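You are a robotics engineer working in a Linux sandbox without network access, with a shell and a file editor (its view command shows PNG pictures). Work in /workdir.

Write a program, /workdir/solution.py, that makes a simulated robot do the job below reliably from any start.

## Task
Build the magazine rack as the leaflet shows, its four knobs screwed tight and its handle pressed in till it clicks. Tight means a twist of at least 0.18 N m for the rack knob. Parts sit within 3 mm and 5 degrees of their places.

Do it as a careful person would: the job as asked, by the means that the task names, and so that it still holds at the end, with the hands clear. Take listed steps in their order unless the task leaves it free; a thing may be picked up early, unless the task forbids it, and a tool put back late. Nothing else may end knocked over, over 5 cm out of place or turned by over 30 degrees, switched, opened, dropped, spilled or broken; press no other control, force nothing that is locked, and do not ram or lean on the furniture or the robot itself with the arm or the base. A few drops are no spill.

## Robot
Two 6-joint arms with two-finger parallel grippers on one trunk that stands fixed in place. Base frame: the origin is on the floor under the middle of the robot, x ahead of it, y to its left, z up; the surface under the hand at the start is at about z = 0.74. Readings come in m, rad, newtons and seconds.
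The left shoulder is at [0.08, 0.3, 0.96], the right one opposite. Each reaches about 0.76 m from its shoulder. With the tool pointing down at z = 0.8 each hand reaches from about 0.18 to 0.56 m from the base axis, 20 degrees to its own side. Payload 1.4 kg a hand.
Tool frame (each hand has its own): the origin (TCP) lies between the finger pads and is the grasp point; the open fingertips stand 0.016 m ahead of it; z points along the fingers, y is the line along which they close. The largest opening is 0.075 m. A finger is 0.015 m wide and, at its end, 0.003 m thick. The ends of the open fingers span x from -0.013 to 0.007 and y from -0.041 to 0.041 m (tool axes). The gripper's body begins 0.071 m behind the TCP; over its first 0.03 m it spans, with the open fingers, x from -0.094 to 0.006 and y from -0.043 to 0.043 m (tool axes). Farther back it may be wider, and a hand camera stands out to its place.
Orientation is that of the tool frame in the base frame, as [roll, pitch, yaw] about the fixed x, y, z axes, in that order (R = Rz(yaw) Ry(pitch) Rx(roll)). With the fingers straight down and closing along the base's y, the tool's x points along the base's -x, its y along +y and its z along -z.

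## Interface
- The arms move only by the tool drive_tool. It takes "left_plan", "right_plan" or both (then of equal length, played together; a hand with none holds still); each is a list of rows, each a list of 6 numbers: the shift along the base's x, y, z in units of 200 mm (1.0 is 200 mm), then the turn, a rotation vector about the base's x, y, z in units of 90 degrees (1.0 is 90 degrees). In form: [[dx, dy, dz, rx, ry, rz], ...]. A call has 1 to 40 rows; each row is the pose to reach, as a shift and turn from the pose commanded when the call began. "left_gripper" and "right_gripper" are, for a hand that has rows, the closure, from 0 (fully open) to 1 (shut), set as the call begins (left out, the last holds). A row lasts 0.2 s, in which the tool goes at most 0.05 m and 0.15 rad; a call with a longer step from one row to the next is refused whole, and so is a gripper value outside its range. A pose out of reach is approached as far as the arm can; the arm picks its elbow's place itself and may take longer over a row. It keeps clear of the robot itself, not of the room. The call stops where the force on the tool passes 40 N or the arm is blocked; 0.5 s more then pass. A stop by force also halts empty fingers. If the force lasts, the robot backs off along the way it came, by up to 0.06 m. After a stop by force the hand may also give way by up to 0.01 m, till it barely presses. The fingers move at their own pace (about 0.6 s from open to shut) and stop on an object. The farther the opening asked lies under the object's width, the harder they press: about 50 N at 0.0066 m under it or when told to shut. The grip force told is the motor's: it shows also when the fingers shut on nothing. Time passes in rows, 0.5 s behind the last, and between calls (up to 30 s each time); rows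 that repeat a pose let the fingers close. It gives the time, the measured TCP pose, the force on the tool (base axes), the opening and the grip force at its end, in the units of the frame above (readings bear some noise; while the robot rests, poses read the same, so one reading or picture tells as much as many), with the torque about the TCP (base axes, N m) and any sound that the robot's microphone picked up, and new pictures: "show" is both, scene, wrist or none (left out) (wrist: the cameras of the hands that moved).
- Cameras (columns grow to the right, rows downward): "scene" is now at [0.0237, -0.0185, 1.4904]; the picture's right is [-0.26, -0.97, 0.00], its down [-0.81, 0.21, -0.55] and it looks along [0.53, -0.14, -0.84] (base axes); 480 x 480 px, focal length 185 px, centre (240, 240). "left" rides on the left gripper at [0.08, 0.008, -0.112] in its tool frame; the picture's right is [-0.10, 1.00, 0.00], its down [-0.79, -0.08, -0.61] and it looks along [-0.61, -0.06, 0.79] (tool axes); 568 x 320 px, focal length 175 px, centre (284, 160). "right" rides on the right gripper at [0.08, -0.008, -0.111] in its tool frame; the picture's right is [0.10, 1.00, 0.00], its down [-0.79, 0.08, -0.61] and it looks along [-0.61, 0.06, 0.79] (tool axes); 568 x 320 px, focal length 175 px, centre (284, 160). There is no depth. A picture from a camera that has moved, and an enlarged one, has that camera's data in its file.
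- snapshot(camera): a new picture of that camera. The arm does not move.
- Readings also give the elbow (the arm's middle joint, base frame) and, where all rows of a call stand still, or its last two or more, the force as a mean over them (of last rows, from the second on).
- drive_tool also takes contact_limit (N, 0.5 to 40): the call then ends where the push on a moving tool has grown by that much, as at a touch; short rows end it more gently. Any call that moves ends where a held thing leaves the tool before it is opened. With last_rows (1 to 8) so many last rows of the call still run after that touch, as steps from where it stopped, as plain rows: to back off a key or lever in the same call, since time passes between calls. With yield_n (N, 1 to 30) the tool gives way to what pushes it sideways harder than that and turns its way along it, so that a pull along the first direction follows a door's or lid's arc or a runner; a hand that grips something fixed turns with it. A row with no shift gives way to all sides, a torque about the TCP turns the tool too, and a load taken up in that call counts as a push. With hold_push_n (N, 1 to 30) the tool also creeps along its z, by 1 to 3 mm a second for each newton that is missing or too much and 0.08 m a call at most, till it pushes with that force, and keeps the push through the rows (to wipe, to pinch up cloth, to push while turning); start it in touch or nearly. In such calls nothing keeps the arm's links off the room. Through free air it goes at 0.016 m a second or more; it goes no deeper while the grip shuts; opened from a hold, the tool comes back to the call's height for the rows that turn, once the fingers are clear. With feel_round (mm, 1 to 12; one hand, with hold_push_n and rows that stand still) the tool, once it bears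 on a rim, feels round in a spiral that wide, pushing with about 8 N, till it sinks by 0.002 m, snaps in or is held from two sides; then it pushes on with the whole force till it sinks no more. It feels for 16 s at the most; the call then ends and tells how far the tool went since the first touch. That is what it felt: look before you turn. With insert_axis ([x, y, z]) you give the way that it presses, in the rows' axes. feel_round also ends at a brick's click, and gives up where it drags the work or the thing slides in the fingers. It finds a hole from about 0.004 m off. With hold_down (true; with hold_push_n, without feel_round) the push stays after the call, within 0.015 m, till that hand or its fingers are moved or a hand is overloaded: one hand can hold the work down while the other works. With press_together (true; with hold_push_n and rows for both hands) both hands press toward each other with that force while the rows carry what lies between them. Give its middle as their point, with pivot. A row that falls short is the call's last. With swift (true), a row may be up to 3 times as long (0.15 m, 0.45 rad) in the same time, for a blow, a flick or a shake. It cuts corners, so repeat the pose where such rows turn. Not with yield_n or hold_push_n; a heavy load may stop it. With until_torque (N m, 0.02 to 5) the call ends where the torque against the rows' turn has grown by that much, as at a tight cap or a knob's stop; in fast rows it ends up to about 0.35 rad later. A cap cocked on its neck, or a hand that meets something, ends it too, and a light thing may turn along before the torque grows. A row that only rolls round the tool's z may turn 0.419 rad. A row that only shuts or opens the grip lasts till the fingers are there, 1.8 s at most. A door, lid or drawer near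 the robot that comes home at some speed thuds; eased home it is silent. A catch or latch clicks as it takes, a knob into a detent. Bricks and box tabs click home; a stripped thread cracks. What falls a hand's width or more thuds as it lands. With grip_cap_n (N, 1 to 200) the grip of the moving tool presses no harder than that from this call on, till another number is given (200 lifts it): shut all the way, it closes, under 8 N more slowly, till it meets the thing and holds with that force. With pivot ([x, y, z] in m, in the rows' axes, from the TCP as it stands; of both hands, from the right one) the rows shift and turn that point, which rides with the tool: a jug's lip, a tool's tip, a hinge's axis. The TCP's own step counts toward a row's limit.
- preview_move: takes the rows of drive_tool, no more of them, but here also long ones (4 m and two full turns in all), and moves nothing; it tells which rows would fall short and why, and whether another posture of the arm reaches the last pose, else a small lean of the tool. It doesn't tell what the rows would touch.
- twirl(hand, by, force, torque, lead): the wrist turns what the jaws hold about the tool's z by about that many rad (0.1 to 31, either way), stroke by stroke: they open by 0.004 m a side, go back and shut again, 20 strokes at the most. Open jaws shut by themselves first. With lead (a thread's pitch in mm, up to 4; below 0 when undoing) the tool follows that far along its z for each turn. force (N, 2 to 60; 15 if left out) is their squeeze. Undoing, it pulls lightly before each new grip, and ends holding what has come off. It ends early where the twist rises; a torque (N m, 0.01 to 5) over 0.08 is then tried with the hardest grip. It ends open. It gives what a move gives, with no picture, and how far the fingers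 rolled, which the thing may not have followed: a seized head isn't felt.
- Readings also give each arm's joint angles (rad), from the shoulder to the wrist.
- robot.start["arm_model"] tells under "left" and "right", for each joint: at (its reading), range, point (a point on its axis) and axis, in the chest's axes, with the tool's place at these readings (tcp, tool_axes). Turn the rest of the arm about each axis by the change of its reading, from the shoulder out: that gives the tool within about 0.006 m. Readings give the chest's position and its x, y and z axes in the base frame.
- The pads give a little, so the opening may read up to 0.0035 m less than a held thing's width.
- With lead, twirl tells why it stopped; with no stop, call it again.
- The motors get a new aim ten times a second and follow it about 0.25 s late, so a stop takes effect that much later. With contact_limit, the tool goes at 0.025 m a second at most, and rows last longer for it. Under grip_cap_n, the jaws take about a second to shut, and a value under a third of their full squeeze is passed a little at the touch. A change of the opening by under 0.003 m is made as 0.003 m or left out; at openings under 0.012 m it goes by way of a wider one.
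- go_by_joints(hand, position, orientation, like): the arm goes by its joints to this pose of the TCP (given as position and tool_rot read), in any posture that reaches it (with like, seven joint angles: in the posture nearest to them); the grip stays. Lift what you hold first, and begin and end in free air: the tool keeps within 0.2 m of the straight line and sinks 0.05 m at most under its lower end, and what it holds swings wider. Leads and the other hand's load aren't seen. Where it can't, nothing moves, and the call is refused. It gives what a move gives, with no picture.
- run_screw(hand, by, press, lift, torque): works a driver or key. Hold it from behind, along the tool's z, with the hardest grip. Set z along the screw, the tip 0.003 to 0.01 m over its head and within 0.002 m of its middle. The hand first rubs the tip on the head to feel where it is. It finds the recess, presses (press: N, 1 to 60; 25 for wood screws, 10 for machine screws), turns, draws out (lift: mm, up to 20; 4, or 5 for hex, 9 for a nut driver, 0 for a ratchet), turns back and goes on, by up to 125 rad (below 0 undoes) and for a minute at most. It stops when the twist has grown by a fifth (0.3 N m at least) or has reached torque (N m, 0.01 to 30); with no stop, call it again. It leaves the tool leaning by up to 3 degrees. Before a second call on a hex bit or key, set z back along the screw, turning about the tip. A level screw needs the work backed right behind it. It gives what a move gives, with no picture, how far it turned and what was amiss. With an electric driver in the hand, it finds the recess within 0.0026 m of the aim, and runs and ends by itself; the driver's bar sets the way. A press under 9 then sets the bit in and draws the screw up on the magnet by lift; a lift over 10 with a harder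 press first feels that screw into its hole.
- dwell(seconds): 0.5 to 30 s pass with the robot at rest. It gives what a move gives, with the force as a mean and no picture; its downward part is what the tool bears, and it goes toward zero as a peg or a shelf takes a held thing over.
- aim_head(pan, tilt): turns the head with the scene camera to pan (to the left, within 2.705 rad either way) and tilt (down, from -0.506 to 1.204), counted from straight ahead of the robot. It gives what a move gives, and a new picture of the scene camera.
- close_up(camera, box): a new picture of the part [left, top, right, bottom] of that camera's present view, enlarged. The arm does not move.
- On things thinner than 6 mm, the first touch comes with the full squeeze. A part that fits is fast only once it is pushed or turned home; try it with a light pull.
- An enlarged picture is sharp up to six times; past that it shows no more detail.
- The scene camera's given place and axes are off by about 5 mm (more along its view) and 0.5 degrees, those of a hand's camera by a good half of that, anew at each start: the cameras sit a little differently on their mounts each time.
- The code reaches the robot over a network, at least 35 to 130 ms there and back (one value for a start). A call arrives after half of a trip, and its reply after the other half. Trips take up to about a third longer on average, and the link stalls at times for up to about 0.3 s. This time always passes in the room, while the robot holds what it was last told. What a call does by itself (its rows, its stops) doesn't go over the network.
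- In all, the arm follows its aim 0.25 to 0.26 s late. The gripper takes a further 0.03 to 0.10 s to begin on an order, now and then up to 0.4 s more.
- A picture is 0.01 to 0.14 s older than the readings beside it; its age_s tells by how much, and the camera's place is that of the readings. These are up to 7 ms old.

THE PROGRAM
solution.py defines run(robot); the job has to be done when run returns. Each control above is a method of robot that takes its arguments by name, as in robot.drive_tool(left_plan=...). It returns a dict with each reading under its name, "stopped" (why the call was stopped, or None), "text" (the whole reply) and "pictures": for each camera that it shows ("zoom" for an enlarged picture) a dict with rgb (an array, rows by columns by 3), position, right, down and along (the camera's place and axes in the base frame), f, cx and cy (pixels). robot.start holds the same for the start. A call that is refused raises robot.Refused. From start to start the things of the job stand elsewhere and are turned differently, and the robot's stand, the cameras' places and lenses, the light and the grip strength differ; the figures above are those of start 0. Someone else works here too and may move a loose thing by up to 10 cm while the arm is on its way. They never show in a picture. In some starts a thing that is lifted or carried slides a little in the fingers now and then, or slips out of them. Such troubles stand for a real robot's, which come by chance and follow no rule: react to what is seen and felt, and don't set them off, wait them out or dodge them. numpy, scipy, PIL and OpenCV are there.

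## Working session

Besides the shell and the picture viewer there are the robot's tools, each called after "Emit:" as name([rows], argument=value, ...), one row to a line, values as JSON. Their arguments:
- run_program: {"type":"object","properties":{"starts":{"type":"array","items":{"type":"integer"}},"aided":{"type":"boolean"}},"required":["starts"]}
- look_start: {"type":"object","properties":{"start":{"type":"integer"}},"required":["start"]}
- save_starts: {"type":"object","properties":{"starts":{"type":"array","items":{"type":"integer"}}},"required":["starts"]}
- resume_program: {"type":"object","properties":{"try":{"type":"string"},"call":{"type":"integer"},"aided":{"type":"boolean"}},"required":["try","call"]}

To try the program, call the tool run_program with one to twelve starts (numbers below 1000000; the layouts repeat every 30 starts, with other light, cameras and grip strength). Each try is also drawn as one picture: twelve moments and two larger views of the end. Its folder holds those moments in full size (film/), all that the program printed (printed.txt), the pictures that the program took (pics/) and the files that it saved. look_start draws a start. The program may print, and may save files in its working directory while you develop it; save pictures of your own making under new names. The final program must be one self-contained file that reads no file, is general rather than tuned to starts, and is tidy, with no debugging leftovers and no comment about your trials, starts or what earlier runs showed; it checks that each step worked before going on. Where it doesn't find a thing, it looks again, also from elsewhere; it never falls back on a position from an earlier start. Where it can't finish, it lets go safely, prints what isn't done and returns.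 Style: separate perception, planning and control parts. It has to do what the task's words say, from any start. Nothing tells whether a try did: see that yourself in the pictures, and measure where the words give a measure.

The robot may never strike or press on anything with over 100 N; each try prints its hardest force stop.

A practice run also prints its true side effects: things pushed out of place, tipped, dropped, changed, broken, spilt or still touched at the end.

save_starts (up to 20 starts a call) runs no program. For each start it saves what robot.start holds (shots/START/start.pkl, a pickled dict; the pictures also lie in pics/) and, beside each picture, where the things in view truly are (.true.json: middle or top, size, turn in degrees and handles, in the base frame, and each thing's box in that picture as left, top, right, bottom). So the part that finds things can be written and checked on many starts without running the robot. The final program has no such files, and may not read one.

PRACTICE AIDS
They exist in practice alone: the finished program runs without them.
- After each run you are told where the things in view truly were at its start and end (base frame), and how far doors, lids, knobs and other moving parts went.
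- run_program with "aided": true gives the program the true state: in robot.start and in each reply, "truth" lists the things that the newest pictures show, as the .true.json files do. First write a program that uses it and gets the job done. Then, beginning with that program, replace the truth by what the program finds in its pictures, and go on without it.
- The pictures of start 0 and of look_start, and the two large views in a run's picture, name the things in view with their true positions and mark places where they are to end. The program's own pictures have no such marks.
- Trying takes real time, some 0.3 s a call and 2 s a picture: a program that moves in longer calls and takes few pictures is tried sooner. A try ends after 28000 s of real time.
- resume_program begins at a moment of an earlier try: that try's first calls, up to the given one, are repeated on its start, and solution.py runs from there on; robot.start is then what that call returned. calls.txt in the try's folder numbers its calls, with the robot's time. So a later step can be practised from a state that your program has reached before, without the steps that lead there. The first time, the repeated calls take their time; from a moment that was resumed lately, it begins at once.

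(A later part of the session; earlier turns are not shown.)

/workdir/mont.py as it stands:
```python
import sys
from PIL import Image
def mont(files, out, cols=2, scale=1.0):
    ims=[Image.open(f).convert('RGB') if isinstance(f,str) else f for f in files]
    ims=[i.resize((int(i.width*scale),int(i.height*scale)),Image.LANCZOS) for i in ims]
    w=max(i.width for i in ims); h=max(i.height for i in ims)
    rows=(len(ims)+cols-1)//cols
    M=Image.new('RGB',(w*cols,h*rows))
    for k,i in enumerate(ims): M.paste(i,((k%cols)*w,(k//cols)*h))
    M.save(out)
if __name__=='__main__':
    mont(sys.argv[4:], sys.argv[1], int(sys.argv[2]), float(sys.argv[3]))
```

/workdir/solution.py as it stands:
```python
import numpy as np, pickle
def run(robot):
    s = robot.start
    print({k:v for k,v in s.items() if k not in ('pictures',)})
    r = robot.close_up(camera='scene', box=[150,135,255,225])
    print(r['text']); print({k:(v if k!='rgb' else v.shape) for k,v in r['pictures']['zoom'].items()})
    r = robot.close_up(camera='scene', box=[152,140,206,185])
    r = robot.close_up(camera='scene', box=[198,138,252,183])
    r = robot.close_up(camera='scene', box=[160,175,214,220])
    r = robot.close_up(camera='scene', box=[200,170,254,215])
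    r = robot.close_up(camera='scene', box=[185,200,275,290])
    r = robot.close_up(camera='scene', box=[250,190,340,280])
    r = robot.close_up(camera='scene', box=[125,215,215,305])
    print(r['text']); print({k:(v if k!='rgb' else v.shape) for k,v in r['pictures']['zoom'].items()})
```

View /workdir/pics/m1.png

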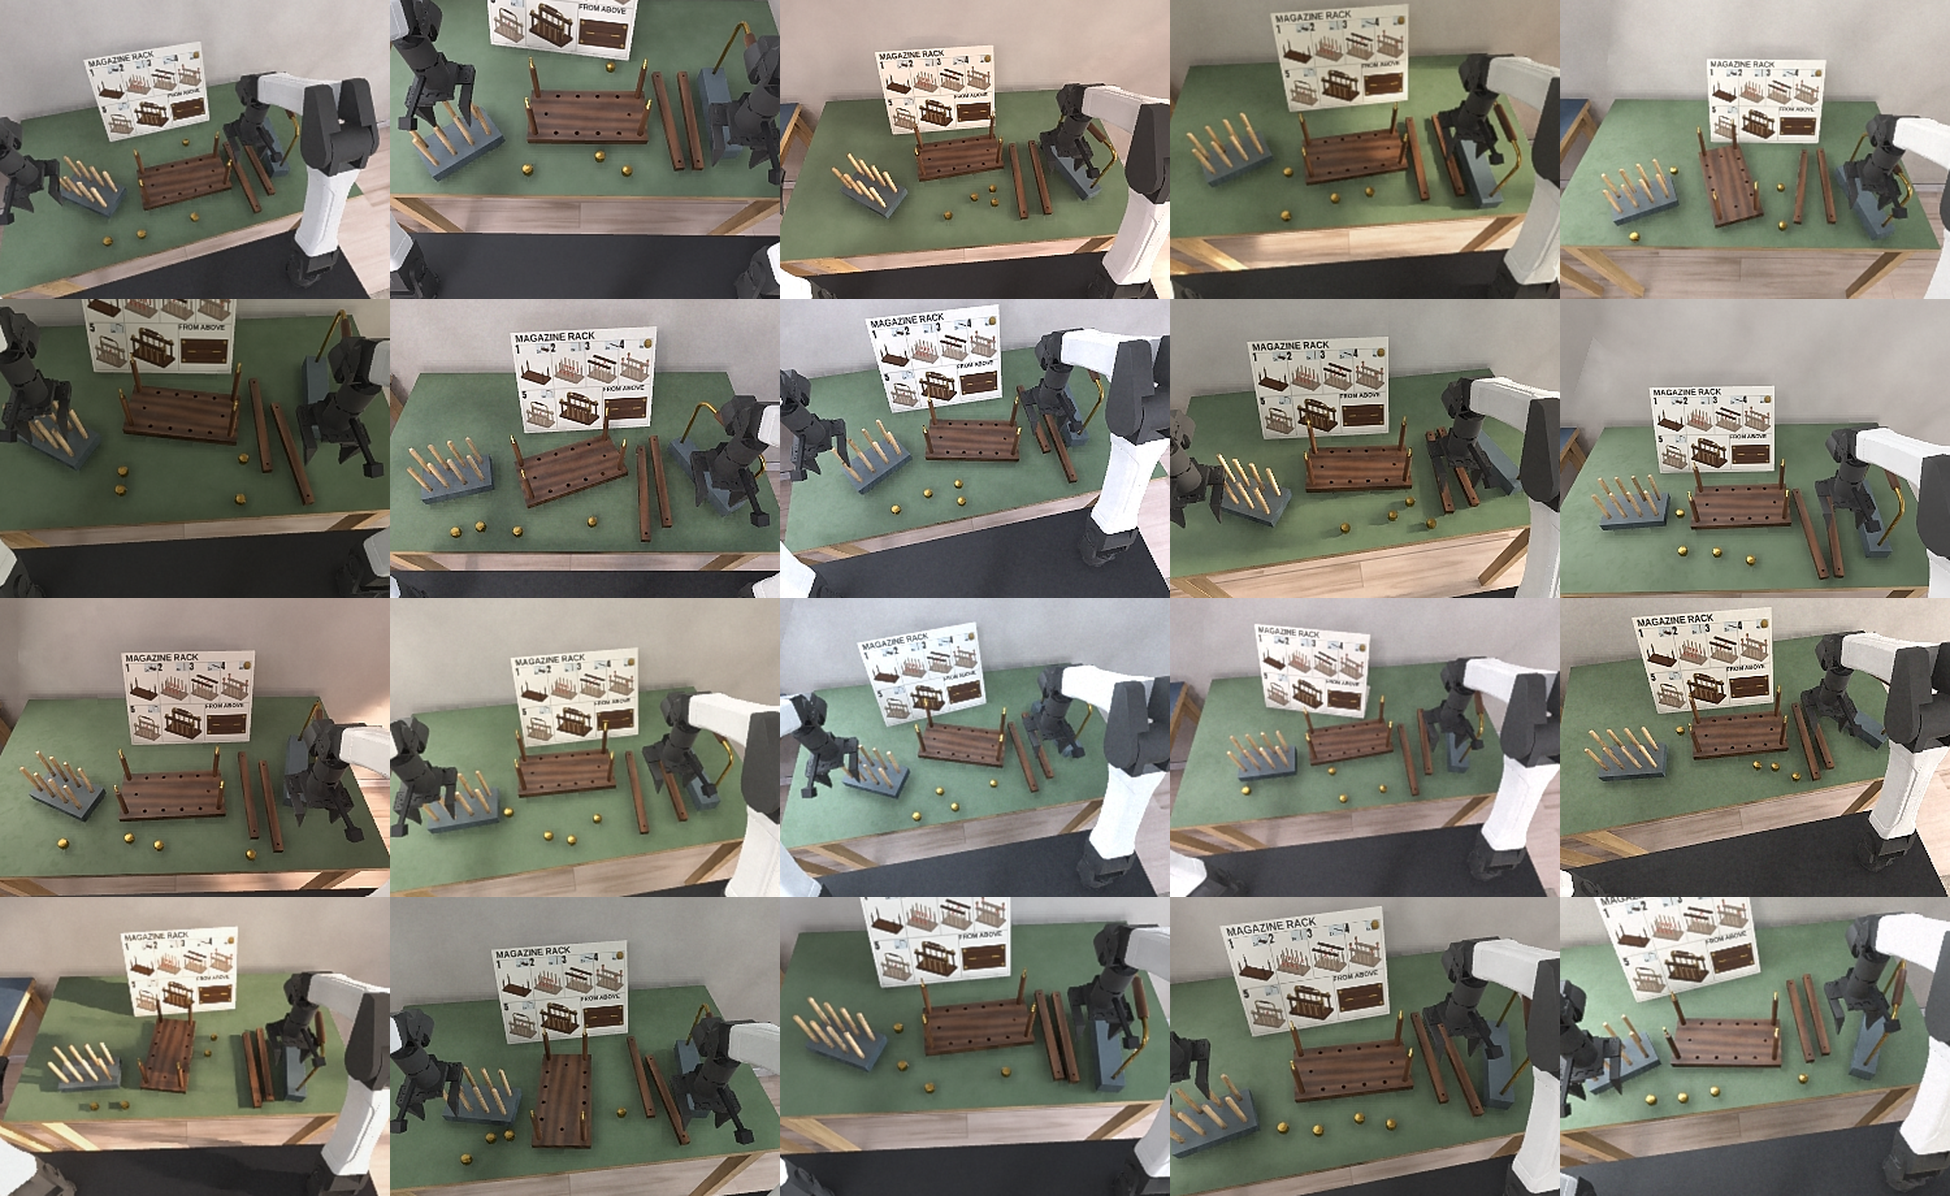

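View /workdir/runs/002_start0/film.png

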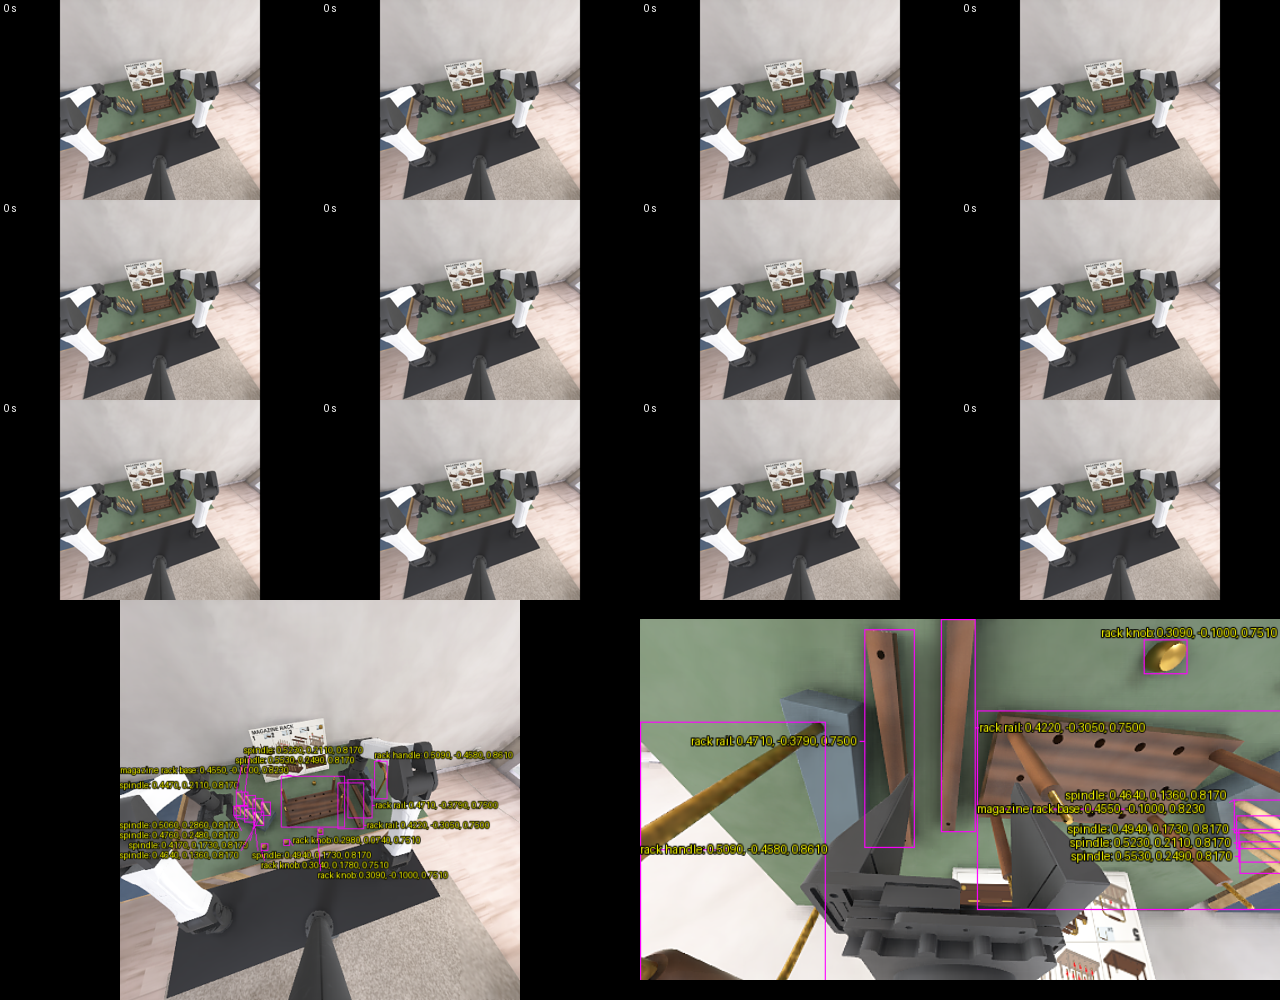

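```bash
cd /workdir && mkdir -p exp && cat > exp/lib0.py <<'EOF'
import numpy as np, pickle, time, os
from scipy.spatial.transform import Rotation as Ro
R0=np.diag([-1.,1,-1])
def rot(v): return Ro.from_rotvec(v).as_matrix()
def rv(R): return Ro.from_matrix(R).as_rotvec()
def tool(az,tilt,roll=0): return rot([0,0,np.radians(az)])@rot([0,-np.radians(tilt),0])@R0@rot([0,0,np.radians(roll)])
LOG=[]
class Bot:
    def __init__(s,robot): s.r=robot; s.last=robot.start
    def call(s,name,**k):
        t=time.time()
        r=getattr(s.r,name)(**k)
        if 'left_position' in r: s.last=r
        LOG.append((name,k,r,time.time()-t))
        if r.get('stopped'): print('  stopped:',r['stopped'])
        return r
    def pose(s,h): return np.array(s.last[h+'_position']),Ro.from_euler('xyz',s.last[h+'_tool_rot']).as_matrix()
    def rel(s,h,d,w=(0,0,0),step=.04,n=None,hold=0,grip=None,**k):
        d=np.array(d,float);w=np.array(w,float)
        n=n or int(max(1,np.ceil(np.linalg.norm(d)/step),np.ceil(np.linalg.norm(w)/.12)))
        rows=[list(d*(i+1)/n/.2)+list(w*(i+1)/n/(np.pi/2)) for i in range(n)]
        rows+=[rows[-1]]*hold
        k[h+'_plan']=[[float(x) for x in r] for r in rows]
        if grip is not None: k[h+'_gripper']=float(grip)
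        return s.call('drive_tool',**k)
    def go(s,h,p,R,**k):
        p0,Rc=s.pose(h)
        return s.rel(h,np.array(p)-p0,rv(R@Rc.T),**k)
    def err(s,h,p,R):
        p0,Rc=s.pose(h); return ((p0-p)*1000).round(1),np.degrees(rv(Rc@R.T)).round(2)
def save(): pickle.dump(LOG,open('log.pkl','wb'))
EOF
cat > exp/e1.py <<'EOF'
def run(robot):
    b=Bot(robot); print(os.getcwd(), [x for x in dir(robot) if x[0]!='_'])
    t0=time.time()
    for h,sg in (('left',1),('right',-1)):
        p,R=b.pose(h)
        r=b.go(h,[p[0]-.03,p[1],.98],tool(0,5))
        r=b.go(h,[.2,.48*sg,1.0],tool(50*sg,0))
    print(r['text']); print([k for k in r])
    for box in ([185,200,265,280],[200,200,280,280],[250,190,330,280],[125,215,205,305]):
        b.call('close_up',camera='scene',box=box)
    b.call('snapshot',camera='scene')
    for h,L in (('left',[([.33,.1,.98],-40,10),([.38,-.02,.95],-45,25),([.45,-.05,.95],-40,35),([.42,-.12,.95],-50,40),([.36,0.02,.94],0,0),([.36,0.02,.94],-90,0),([.2,.48,1.0],50,0)]),
                ('right',[([.25,-.25,1.0],10,5),([.38,-.2,.95],20,0),([.45,-.1,.95],25,25),([.45,-.1,.95],90,20),([.40,-.1,.95],0,0),([.5,-.05,.95],30,40)])):
        for p,az,ti in L:
            R=tool(az,ti)
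            for i in range(3):
                r=b.go(h,p,R); print(h,p,az,ti,*b.err(h,p,R),r[h+'_wrist_force'],r['clock'])
            b.call('snapshot',camera=h)
    print([(l[0][:5],round(l[3],2)) for l in LOG])
    print(time.time()-t0)
    save()
EOF
cat exp/lib0.py exp/e1.py > solution.py
```

```text
(no output)
```

Emit:
run_program(starts=[0], aided=true)

```text
start 0: the program ran to its end; ended at 59 s after 61 calls; force stops 0; side effects: none; picture: runs/003_start0/film.png
truly, at the start (base frame, m): magazine rack base middle [0.455, -0.1, 0.823], turned -90.0 degrees; spindle middle [0.506, 0.286, 0.817], turned -128.0 degrees; spindle middle [0.476, 0.248, 0.817], turned -128.0 degrees; spindle middle [0.447, 0.211, 0.817], turned -128.0 degrees; spindle middle [0.417, 0.173, 0.817], turned -128.0 degrees; spindle middle [0.553, 0.249, 0.817], turned -128.0 degrees; spindle middle [0.523, 0.211, 0.817], turned -128.0 degrees; spindle middle [0.494, 0.173, 0.817], turned -128.0 degrees; spindle middle [0.464, 0.136, 0.817], turned -128.0 degrees; rack rail middle [0.422, -0.305, 0.75], turned 1.0 degrees; rack rail middle [0.471, -0.379, 0.75], turned 0.0 degrees; rack knob middle [0.304, 0.178, 0.751], turned 12.0 degrees; rack knob middle [0.298, 0.074, 0.751], turned 49.0 degrees; rack knob middle [0.309, -0.1, 0.751], turned 73.0 degrees; rack knob middle [0.619, -0.15, 0.751], turned -166.0 degrees; rack handle middle [0.509, -0.458, 0.861], turned -8.0 degrees
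truly, at the end (base frame, m): magazine rack base middle [0.455, -0.1, 0.823], turned -90.0 degrees; spindle middle [0.506, 0.286, 0.817], turned -128.0 degrees; spindle middle [0.476, 0.248, 0.817], turned -128.0 degrees; spindle middle [0.447, 0.211, 0.817], turned -128.0 degrees; spindle middle [0.417, 0.173, 0.817], turned -128.0 degrees; spindle middle [0.553, 0.249, 0.817], turned -128.0 degrees; spindle middle [0.523, 0.211, 0.817], turned -128.0 degrees; spindle middle [0.494, 0.173, 0.817], turned -128.0 degrees; spindle middle [0.464, 0.136, 0.817], turned -128.0 degrees; rack rail middle [0.422, -0.305, 0.75], turned 1.0 degrees; rack rail middle [0.471, -0.379, 0.75], turned 0.0 degrees; rack knob middle [0.304, 0.178, 0.751], turned 12.0 degrees; rack knob middle [0.298, 0.074, 0.751], turned 49.0 degrees; rack knob middle [0.309, -0.1, 0.751], turned 73.0 degrees; rack knob middle [0.619, -0.15, 0.751], turned -166.0 degrees; rack handle middle [0.509, -0.458, 0.861], turned -8.0 degrees
.11] [1.2, 0.1, 0.7] 38.4
right [0.25, -0.25, 1.0] 10 5 [ 0.3 -0.7  0.1] [-0.07 -0.11 -0.06] [1.7, 1.6, 1.9] 39.2
right [0.38, -0.2, 0.95] 20 0 [-1.5 -1.5  2.2] [-0.13 -0.59 -0.6 ] [-5.6, -1.2, -1.8] 40.8
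right [0.38, -0.2, 0.95] 20 0 [ 0.7 -0.8  0.1] [-0.15 -0.18  0.03] [-5.7, -1.5, -1.8] 41.5
right [0.38, -0.2, 0.95] 20 0 [ 0.4  0.  -0.8] [-0.15 -0.18  0.09] [-1.4, -0.7, 1.5] 42.3
right [0.45, -0.1, 0.95] 25 25 [-2.4 -0.2 -4.4] [0.1  0.83 0.51] [3.2, 1.1, 1.7] 43.8
right [0.45, -0.1, 0.95] 25 25 [1.6 1.3 0.5] [ 0.16 -0.16  0.34] [-3.1, -1.6, -2.7] 44.6
right [0.45, -0.1, 0.95] 25 25 [0.  0.2 0.2] [-0.08 -0.02 -0.08] [5.5, 3.1, 1.8] 45.6
right [0.45, -0.1, 0.95] 90 20 [0.9 0.2 1.8] [-0.06 -0.19 -0.65] [4.9, 2.8, 2.2] 48.4
right [0.45, -0.1, 0.95] 90 20 [ 1.  -0.2  1.1] [-0.12 -0.36  0.09] [-2.9, -0.7, 0.2] 49.1
right [0.45, -0.1, 0.95] 90 20 [ 0.1 -0.7 -0.6] [-0.    0.09  0.02] [-4.2, -1.5, -1.1] 49.9
right [0.4, -0.1, 0.95] 0 0 [-1.4  0.9 -0.6] [ 0.67 -0.28  0.49] [-5.6, -2.7, -2.6] 53.4
right [0.4, -0.1, 0.95] 0 0 [0.1 0.3 1.4] [-0.02 -0.17 -0.26] [-6.3, -2.7, -0.9] 54.2
right [0.4, -0.1, 0.95] 0 0 [-0.1  0.  -0.7] [-0.21  0.29 -0.32] [-5.8, -2.4, -1.6] 55.0
right [0.5, -0.05, 0.95] 30 40 [-1.9 -1.7 -2.8] [-0.34  0.28 -0.25] [6.0, 2.9, 0.6] 57.2
right [0.5, -0.05, 0.95] 30 40 [0.5 0.5 1.2] [-0.03 -0.27 -0.02] [-2.7, -1.1, -1.0] 57.9
right [0.5, -0.05, 0.95] 30 40 [ 0.7 -0.4  1.3] [-0.07 -0.36 -0.21] [1.1, 1.0, 0.5] 58.7
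[('drive', 1.23), ('drive', 1.73), ('drive', 0.85), ('drive', 1.47), ('close', 1.74), ('close', 0.73), ('close', 0.68), ('close', 0.68), ('snaps', 0.65), ('drive', 2.59), ('drive', 0.66), ('drive', 0.58), ('snaps', 1.72), ('drive', 1.19), ('drive', 1.01), ('drive', 0.55), ('snaps', 1.2), ('drive', 0.96), ('drive', 0.77), ('drive', 0.65), ('snaps', 0.92), ('drive', 0.95), ('drive', 1.12), ('drive', 0.65), ('snaps', 1.64), ('drive', 2.02), ('drive', 0.58), ('drive', 0.57), ('snaps', 1.48), ('drive', 2.62), ('drive', 0.63), ('drive', 0.49), ('snaps', 2.01), ('drive', 3.78), ('drive', 1.06), ('drive', 0.79), ('snaps', 1.56), ('drive', 1.97), ('drive', 0.74), ('drive', 0.7), ('snaps', 1.97), ('drive', 1.17), ('drive', 0.58), ('drive', 0.69), ('snaps', 1.14), ('drive', 1.14), ('drive', 0.77), ('drive', 1.46), ('snaps', 1.17), ('drive', 2.52), ('drive', 0.75), ('drive', 0.59), ('snaps', 1.58), ('drive', 2.92), ('drive', 0.81), ('drive', 0.56), ('snaps', 1.16), ('drive', 2.04), ('drive', 0.56), ('drive', 0.56), ('snaps', 1.16)]
73.2972002029419
```

```bash
cd /workdir; ls runs runs/003*; cut -c1-400 runs/003*/printed.txt | head -70
```

```text
runs:
002_start0
003_start0

runs/003_start0:
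calls.txt
film
film.png
log.pkl
pics
printed.txt
solution.py
/workdir/runs/003_start0 ['Refused', 'start']
clock: 6.7
left_position: [0.1999, 0.4793, 1.004]
left_tool_rot: [3.138, 0.005, -2.262]
left_wrist_force: [-1.9, -2.6, -1.8]
left_wrist_torque: [0.0, -0.09, 0.01]
left_width: 0.0751
left_gripper_force: 0.1
left_joint angles: [-0.902, -0.005, 0.0, 1.733, 1.408, 1.574, -0.023]
left_elbow: [0.0721, 0.315, 1.224]
right_position: [0.2035, -0.4791, 1.0012]
right_tool_rot: [-3.134, 0.01, 2.265]
right_wrist_force: [-1.9, 2.4, -0.5]
right_wrist_torque: [-0.02, -0.01, -0.05]
right_width: 0.0751
right_gripper_force: 0.2
right_joint angles: [-0.888, -0.002, 0.0, 1.742, 1.391, 1.578, -0.012]
right_elbow: [0.072, -0.3149, 1.224]
right joints allow a turn about the tool's z of: [2.094, -2.094]
chest position: [0.0, 0.0001, 0.9599]
chest axes: [[1.0, 0.0, 0.0], [0.0, 1.0, 0.0], [0.0, 0.0, 1.0]]
head pan, tilt: [-0.26, 0.991]
['stopped', 'text', 'clock', 'left_position', 'left_tool_rot', 'left_wrist_force', 'left_wrist_torque', 'left_width', 'left_gripper_force', 'left_joint angles', 'left_elbow', 'right_position', 'right_tool_rot', 'right_wrist_force', 'right_wrist_torque', 'right_width', 'right_gripper_force', 'right_joint angles', 'right_elbow', "right joints allow a turn about the tool's z of", 'chest position', 'c
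left [0.33, 0.1, 0.98] -40 10 [-2.8 -2.1 -0.2] [-0.07  0.32  0.04] [-4.1, 4.3, -3.7] 10.3
left [0.33, 0.1, 0.98] -40 10 [ 0.7 -0.3 -0.4] [ 0.04  0.01 -0.19] [1.4, -2.0, 1.9] 11.1
left [0.33, 0.1, 0.98] -40 10 [-0.1  1.2 -1. ] [ 0.11  0.17 -0.2 ] [1.3, -2.1, -0.1] 11.8
left [0.38, -0.02, 0.95] -45 25 [-0.7  1.7  1.2] [ 0.11 -0.   -0.37] [-4.7, 4.8, -1.5] 13.2
left [0.38, -0.02, 0.95] -45 25 [ 1.3 -1.1  0.1] [-0.02 -0.28  0.19] [-0.3, -0.3, 1.8] 14.0
left [0.38, -0.02, 0.95] -45 25 [ 1.3 -0.6 -1.1] [ 0.06 -0.2   0.19] [2.1, -1.2, 2.4] 14.7
left [0.45, -0.05, 0.95] -40 35 [ 1.3 -0.4  1.2] [ 0.2   0.35 -0.54] [-4.8, 4.5, -1.6] 15.8
left [0.45, -0.05, 0.95] -40 35 [-0.4 -0.1 -1.7] [-0.02  0.31  0.05] [4.0, -4.1, 1.7] 16.5
left [0.45, -0.05, 0.95] -40 35 [-1.1  0.8 -0.4] [-0.02 -0.29  0.21] [5.0, -4.6, 0.8] 17.3
left [0.42, -0.12, 0.95] -50 40 [ 3.2  1.4 -1.6] [-0.1   0.12  0.79] [-3.9, 4.3, -1.6] 18.3
left [0.42, -0.12, 0.95] -50 40 [-0.7 -1.3 -1.3] [ 0.02 -0.02  0.03] [2.0, -2.9, -0.7] 19.1
left [0.42, -0.12, 0.95] -50 40 [ 0.  -0.8  0.4] [-0.14 -0.09 -0.02] [0.5, 0.1, -2.4] 19.8
left [0.36, 0.02, 0.94] 0 0 [-1.3  0.5  3.7] [-0.38 -0.4  -1.01] [-3.9, 4.1, -1.1] 22.4
left [0.36, 0.02, 0.94] 0 0 [-0.8  0.6  1.3] [-0.09 -0.    0.03] [-5.2, 3.9, -1.5] 23.2
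left [0.36, 0.02, 0.94] 0 0 [ 0.   0.4 -0.2] [-0.09 -0.    0.03] [-1.2, 0.3, 0.9] 24.0
left [0.36, 0.02, 0.94] -90 0 [-0.5 -0.1 -0.4] [0.29 0.04 1.1 ] [5.6, -6.1, 1.6] 27.4
left [0.36, 0.02, 0.94] -90 0 [-0.6 -0.3 -0.7] [ 0.23 -0.03  0.01] [5.7, -4.7, 1.3] 28.1
left [0.36, 0.02, 0.94] -90 0 [ 0.7  1.  -1. ] [-0.11 -0.21 -0.22] [3.6, -5.1, 2.7] 28.9
left [0.2, 0.48, 1.0] 50 0 [-0.1  1.9 -0.2] [ 0.46  0.1  -0.69] [-2.8, -1.8, -0.9] 33.7
left [0.2, 0.48, 1.0] 50 0 [ 0.5 -0.2  0.2] [ 0.03 -0.14 -0.  ] [1.1, 1.1, -0.4] 34.5
left [0.2, 0.48, 1.0] 50 0 [ 0.1 -0.4  0.8] [ 0.07 -0.18 -0.  ] [1.7, 2.4, 1.6] 35.2
right [0.25, -0.25, 1.0] 10 5 [-1.5  1.3 -0.2] [0.5  0.63 0.34] [-2.8, -1.6, -2.3] 37.6
right [0.25, -0.25, 1.0] 10 5 [ 0.4  0.  -0.1] [-0.1   0.06  0.11] [1.2, 0.1, 0.7] 38.4
right [0.25, -0.25, 1.0] 10 5 [ 0.3 -0.7  0.1] [-0.07 -0.11 -0.06] [1.7, 1.6, 1.9] 39.2
right [0.38, -0.2, 0.95] 20 0 [-1.5 -1.5  2.2] [-0.13 -0.59 -0.6 ] [-5.6, -1.2, -1.8] 40.8
right [0.38, -0.2, 0.95] 20 0 [ 0.7 -0.8  0.1] [-0.15 -0.18  0.03] [-5.7, -1.5, -1.8] 41.5
right [0.38, -0.2, 0.95] 20 0 [ 0.4  0.  -0.8] [-0.15 -0.18  0.09] [-1.4, -0.7, 1.5] 42.3
right [0.45, -0.1, 0.95] 25 25 [-2.4 -0.2 -4.4] [0.1  0.83 0.51] [3.2, 1.1, 1.7] 43.8
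right [0.45, -0.1, 0.95] 25 25 [1.6 1.3 0.5] [ 0.16 -0.16  0.34] [-3.1, -1.6, -2.7] 44.6
right [0.45, -0.1, 0.95] 25 25 [0.  0.2 0.2] [-0.08 -0.02 -0.08] [5.5, 3.1, 1.8] 45.6
right [0.45, -0.1, 0.95] 90 20 [0.9 0.2 1.8] [-0.06 -0.19 -0.65] [4.9, 2.8, 2.2] 48.4
right [0.45, -0.1, 0.95] 90 20 [ 1.  -0.2  1.1] [-0.12 -0.36  0.09] [-2.9, -0.7, 0.2] 49.1
right [0.45, -0.1, 0.95] 90 20 [ 0.1 -0.7 -0.6] [-0.    0.09  0.02] [-4.2, -1.5, -1.1] 49.9
right [0.4, -0.1, 0.95] 0 0 [-1.4  0.9 -0.6] [ 0.67 -0.28  0.49] [-5.6, -2.7, -2.6] 53.4
right [0.4, -0.1, 0.95] 0 0 [0.1 0.3 1.4] [-0.02 -0.17 -0.26] [-6.3, -2.7, -0.9] 54.2
right [0.4, -0.1, 0.95] 0 0 [-0.1  0.  -0.7] [-0.21  0.29 -0.32] [-5.8, -2.4, -1.6] 55.0
right [0.5, -0.05, 0.95] 30 40 [-1.9 -1.7 -2.8] [-0.34  0.28 -0.25] [6.0, 2.9, 0.6] 57.2
right [0.5, -0.05, 0.95] 30 40 [0.5 0.5 1.2] [-0.03 -0.27 -0.02] [-2.7, -1.1, -1.0] 57.9
right [0.5, -0.05, 0.95] 30 40 [ 0.7 -0.4  1.3] [-0.07 -0.36 -0.21] [1.1, 1.0, 0.5] 58.7
[('drive', 1.23), ('drive', 1.73), ('drive', 0.85), ('drive', 1.47), ('close', 1.74), ('close', 0.73), ('close', 0.68), ('close', 0.68), ('snaps', 0.65), ('drive', 2.59), ('drive', 0.66), ('drive', 0.58), ('snaps', 1.72), ('drive', 1.19), ('drive', 1.01), ('drive', 0.55), ('snaps', 1.2), ('drive', 0.96), ('drive', 0.77), ('drive', 0.65), ('snaps', 0.92), ('drive', 0.95), ('drive', 1.12), ('drive',
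73.2972002029419
```

```bash
cd /workdir && ls runs/003_start0/pics | grep png | tr '\n' ' '; python3 mont.py pics/m1.png 3 1.1 $(ls runs/003_start0/pics/*_left.png runs/003_start0/pics/*_right.png | grep -v 000_ | head -13); tail -c 900 runs/003_start0/printed.txt | head -c 10; python3 -c "
import pickle
L=pickle.load(open('/workdir/runs/003_start0/log.pkl','rb'))
print([k for k in L[3][2]], L[3][2].get('truth'))
print([k for k in L[4][2]], len(L[4][2].get('truth')))
print([k for k in L[12][2]], L[12][2]['text'], len(L[12][2].get('truth')))"
```

```text
000_left.png 000_right.png 000_scene.png 006_zoom.png 007_zoom.png 008_zoom.png 009_zoom.png 010_scene.png 014_left.png 019_left.png 023_left.png 028_left.png 033_left.png 037_left.png 042_left.png 047_right.png 051_right.png 056_right.png 061_right.png 066_right.png 070_right.png  ('drive',['stopped', 'text', 'clock', 'left_position', 'left_tool_rot', 'left_wrist_force', 'left_wrist_torque', 'left_width', 'left_gripper_force', 'left_joint angles', 'left_elbow', 'right_position', 'right_tool_rot', 'right_wrist_force', 'right_wrist_torque', 'right_width', 'right_gripper_force', 'right_joint angles', 'right_elbow', "right joints allow a turn about the tool's z of", 'chest position', 'chest axes', 'head pan, tilt', 'truth', 'pictures'] [{'name': 'magazine rack base', 'centre': [0.455, -0.1, 0.823], 'size': [0.31, 0.156, 0.166], 'yaw': -90.0, 'tilt': 0, 'foot_top_z': [0.74, 0.906]}, {'name': 'spindle', 'centre': [0.506, 0.286, 0.817], 'size': [0.012, 0.012, 0.14], 'yaw': -128.0, 'tilt': 0, 'foot_top_z': [0.747, 0.887]}, {'name': 'spindle', 'centre': [0.476, 0.248, 0.817], 'size': [0.012, 0.012, 0.14], 'yaw': -128.0, 'tilt': 0, 'foot_top_z': [0.747, 0.887]}, {'name': 'spindle', 'centre': [0.447, 0.211, 0.817], 'size': [0.012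, 0.012, 0.14], 'yaw': -128.0, 'tilt': 0, 'foot_top_z': [0.747, 0.887]}, {'name': 'spindle', 'centre': [0.417, 0.173, 0.817], 'size': [0.012, 0.012, 0.14], 'yaw': -128.0, 'tilt': 0, 'foot_top_z': [0.747, 0.887]}, {'name': 'spindle', 'centre': [0.553, 0.249, 0.817], 'size': [0.012, 0.012, 0.14], 'yaw': -128.0, 'tilt': 0, 'foot_top_z': [0.747, 0.887]}, {'name': 'spindle', 'centre': [0.523, 0.211, 0.817], 'size': [0.012, 0.012, 0.14], 'yaw': -128.0, 'tilt': 0, 'foot_top_z': [0.747, 0.887]}, {'name': 'spindle', 'centre': [0.494, 0.173, 0.817], 'size': [0.012, 0.012, 0.14], 'yaw': -128.0, 'tilt': 0, 'foot_top_z': [0.747, 0.887]}, {'name': 'spindle', 'centre': [0.464, 0.136, 0.817], 'size': [0.012, 0.012, 0.14], 'yaw': -128.0, 'tilt': 0, 'foot_top_z': [0.747, 0.887]}, {'name': 'rack rail', 'centre': [0.422, -0.305, 0.75], 'size': [0.304, 0.024, 0.02], 'yaw': 1.0, 'tilt': 0, 'foot_top_z': [0.74, 0.76]}, {'name': 'rack rail', 'centre': [0.471, -0.379, 0.75], 'size': [0.304, 0.024, 0.02], 'yaw': 0.0, 'tilt': 0, 'foot_top_z': [0.74, 0.76]}, {'name': 'rack knob', 'centre': [0.304, 0.178, 0.751], 'size': [0.027, 0.027, 0.022], 'yaw': 12.0, 'tilt': 0, 'foot_top_z': [0.74, 0.762]}, {'name': 'rack knob', 'centre': [0.298, 0.074, 0.751], 'size': [0.027, 0.027, 0.022], 'yaw': 49.0, 'tilt': 0, 'foot_top_z': [0.74, 0.762]}, {'name': 'rack knob', 'centre': [0.309, -0.1, 0.751], 'size': [0.027, 0.027, 0.022], 'yaw': 73.0, 'tilt': 0, 'foot_top_z': [0.74, 0.762]}, {'name': 'rack knob', 'centre': [0.619, -0.15, 0.751], 'size': [0.027, 0.027, 0.022], 'yaw': -166.0, 'tilt': 0, 'foot_top_z': [0.74, 0.762]}, {'name': 'rack handle', 'centre': [0.509, -0.458, 0.861], 'size': [0.232, 0.022, 0.231], 'yaw': -8.0, 'tilt': 0, 'foot_top_z': [0.746, 0.977]}]
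['stopped', 'text', '6.00 times; it has an f, cx and cy of its own', 'truth', 'pictures'] 16
['stopped', 'text', 'taken', 'truth', 'pictures'] taken 16
```

View /workdir/pics/m1.png

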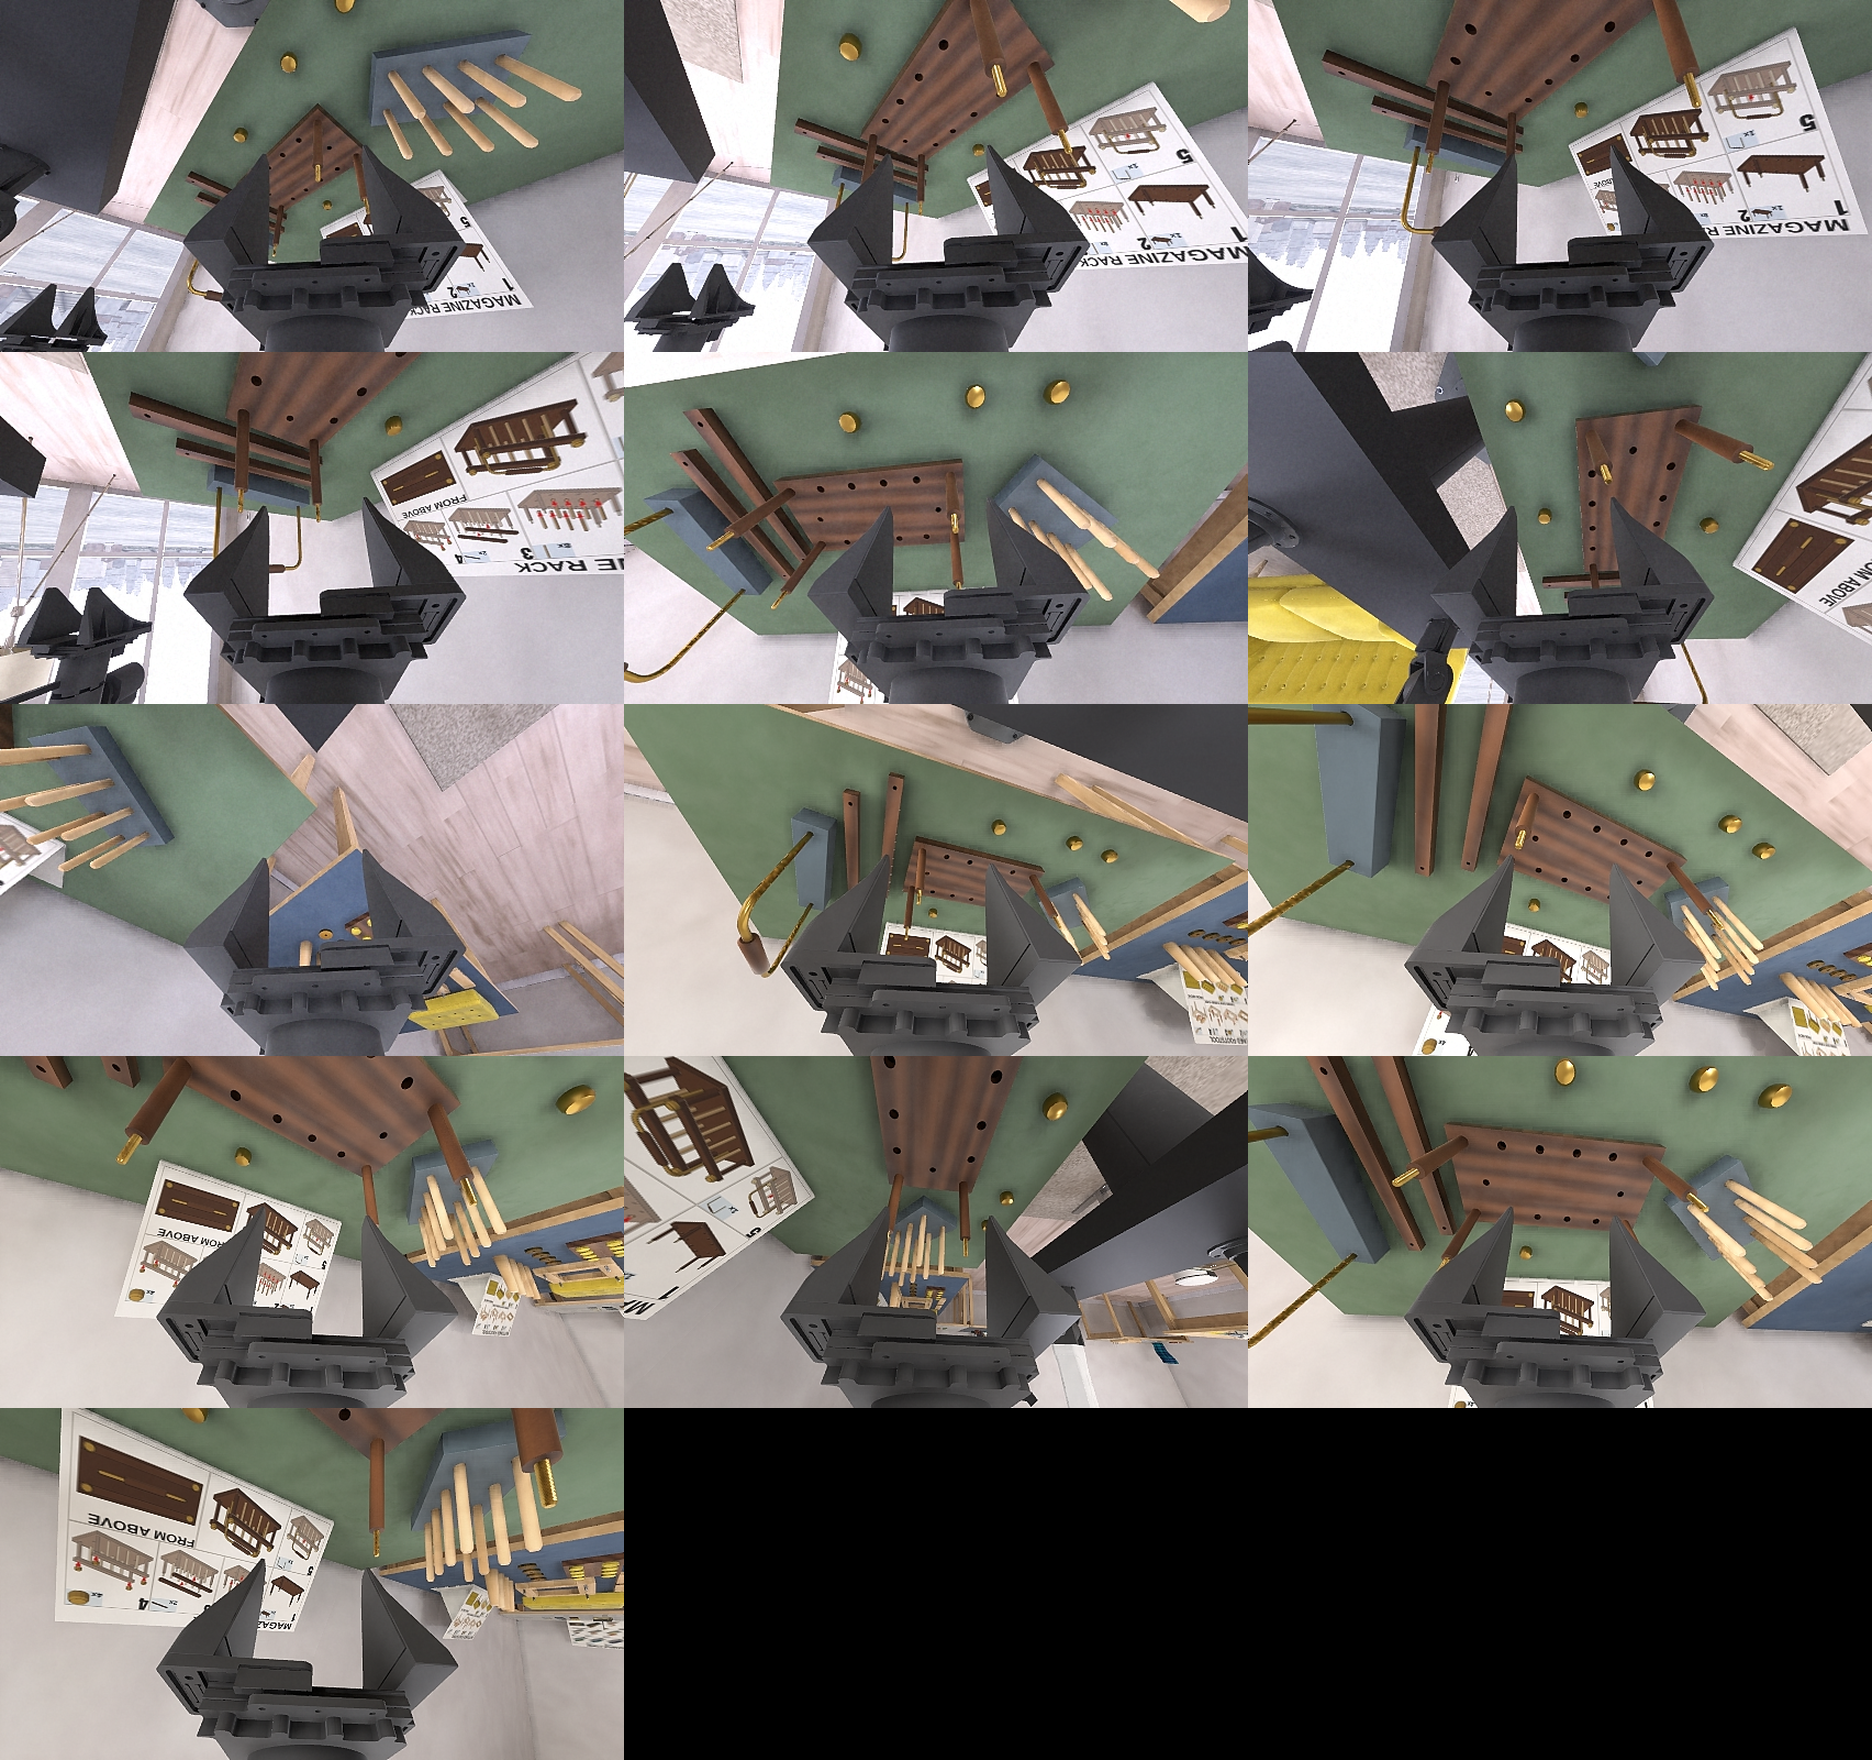

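```bash
cd /workdir && cat > exp/a1.py <<'EOF'
import pickle, numpy as np, cv2
from scipy.spatial.transform import Rotation as Ro
from scipy.optimize import least_squares
np.set_printoptions(suppress=True,precision=4,linewidth=160)
L=pickle.load(open('runs/003_start0/log.pkl','rb'))
def cam(p):
    R=np.array([p['right'],p['down'],p['along']]).T; u,_,v=np.linalg.svd(R); return u@v,np.array(p['position'])
def proj(p,R,t,X):
    Y=(X-t)@R; return Y[:,:2]/Y[:,2:]*p['f']+[p['cx']-.5,p['cy']-.5]
def back(p,R,t,uv,z):
    d=np.c_[(uv-[p['cx']-.5,p['cy']-.5])/p['f'],np.ones(len(uv))]@R.T; return t+d*((z-t[2])/d[:,2:])
def holes(rgb,k=25):
    g=cv2.GaussianBlur(rgb[...,0].astype(np.float32),(0,0),.6)
    bg=cv2.medianBlur(rgb[...,0],k*2+1).astype(np.float32)
    m=(g<.55*bg).astype(np.uint8)
    out=[]
    n,lab,st,c=cv2.connectedComponentsWithStats(m)
    for i in range(1,n):
        if 8<st[i,4]<400:
            ys,xs=np.nonzero(lab==i); ev=np.linalg.eigvalsh(np.cov(xs,ys))
            if st[i,4]>.85*4*np.pi*np.sqrt(max(ev.prod(),1e-3)): out.append([*c[i],4*np.sqrt(ev[1])])
    return np.array(out)
if __name__=='__main__':
  for i in (4,5):
    p=L[i][2]['pictures']['zoom'];R,t=cam(p);H=holes(p['rgb'])
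    X=back(p,R,t,H[:,:2],.762)
    print(np.c_[X[:,:2]-[.455,-.1],H[:,2]*((X-t)@R)[:,2]/p['f']])
  p=L[8][2]['pictures']['scene'];R,t=cam(p)
  xs,ys=np.meshgrid(np.arange(1.05,.1,-.0015),np.arange(.9,-.9,-.0015),indexing='ij')
  uv=proj(p,R,t,np.c_[xs.ravel(),ys.ravel(),np.full(xs.size,.74)]).reshape(*xs.shape,2).astype(np.float32)
  top=cv2.remap(p['rgb'],uv,None,1)
  z=cv2.resize(L[5][2]['pictures']['zoom']['rgb'][30:430,180:480],None,fx=2,fy=2,interpolation=cv2.INTER_CUBIC)
  z2=cv2.resize(L[6][2]['pictures']['zoom']['rgb'][0:400,180:480],None,fx=2,fy=2,interpolation=cv2.INTER_CUBIC)
  cv2.imwrite('pics/m1.png',np.vstack([top,np.hstack([z,z2])])[...,::-1])
EOF
python3 exp/a1.py
```

```text
[[ 0.2881 -0.0764  0.017 ]
 [ 0.1055 -0.1893  0.0046]
 [ 0.1044 -0.1761  0.0072]
 [ 0.0625 -0.0715  0.0121]
 [ 0.0619 -0.0177  0.0118]
 [ 0.0149 -0.1483  0.0205]
 [ 0.0614  0.0363  0.0117]
 [ 0.0607  0.0901  0.0114]
 [ 0.0046 -0.1011  0.0096]
 [-0.0564 -0.1222  0.0058]
 [ 0.0022  0.1185  0.0106]
 [-0.0537 -0.073   0.0114]
 [-0.0546 -0.019   0.0111]
 [-0.0552  0.0348  0.0113]
 [-0.0558  0.0887  0.0117]]
[[ 0.1537 -0.2648  0.0059]
 [ 0.1442 -0.2452  0.0206]
 [ 0.0887 -0.2462  0.0121]
 [ 0.105  -0.1903  0.0061]
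 [ 0.0624 -0.0715  0.012 ]
 [ 0.0618 -0.0176  0.0117]
 [ 0.0157 -0.1485  0.0191]
 [ 0.0613  0.0363  0.0117]
 [ 0.0606  0.0902  0.0116]
 [ 0.0044 -0.1011  0.0094]
 [-0.0567 -0.1225  0.0065]
 [ 0.0021  0.1185  0.0106]
 [-0.0538 -0.0729  0.0114]
 [-0.0547 -0.019   0.0111]
 [-0.0553  0.0348  0.0113]
 [-0.0559  0.0886  0.0117]]
```

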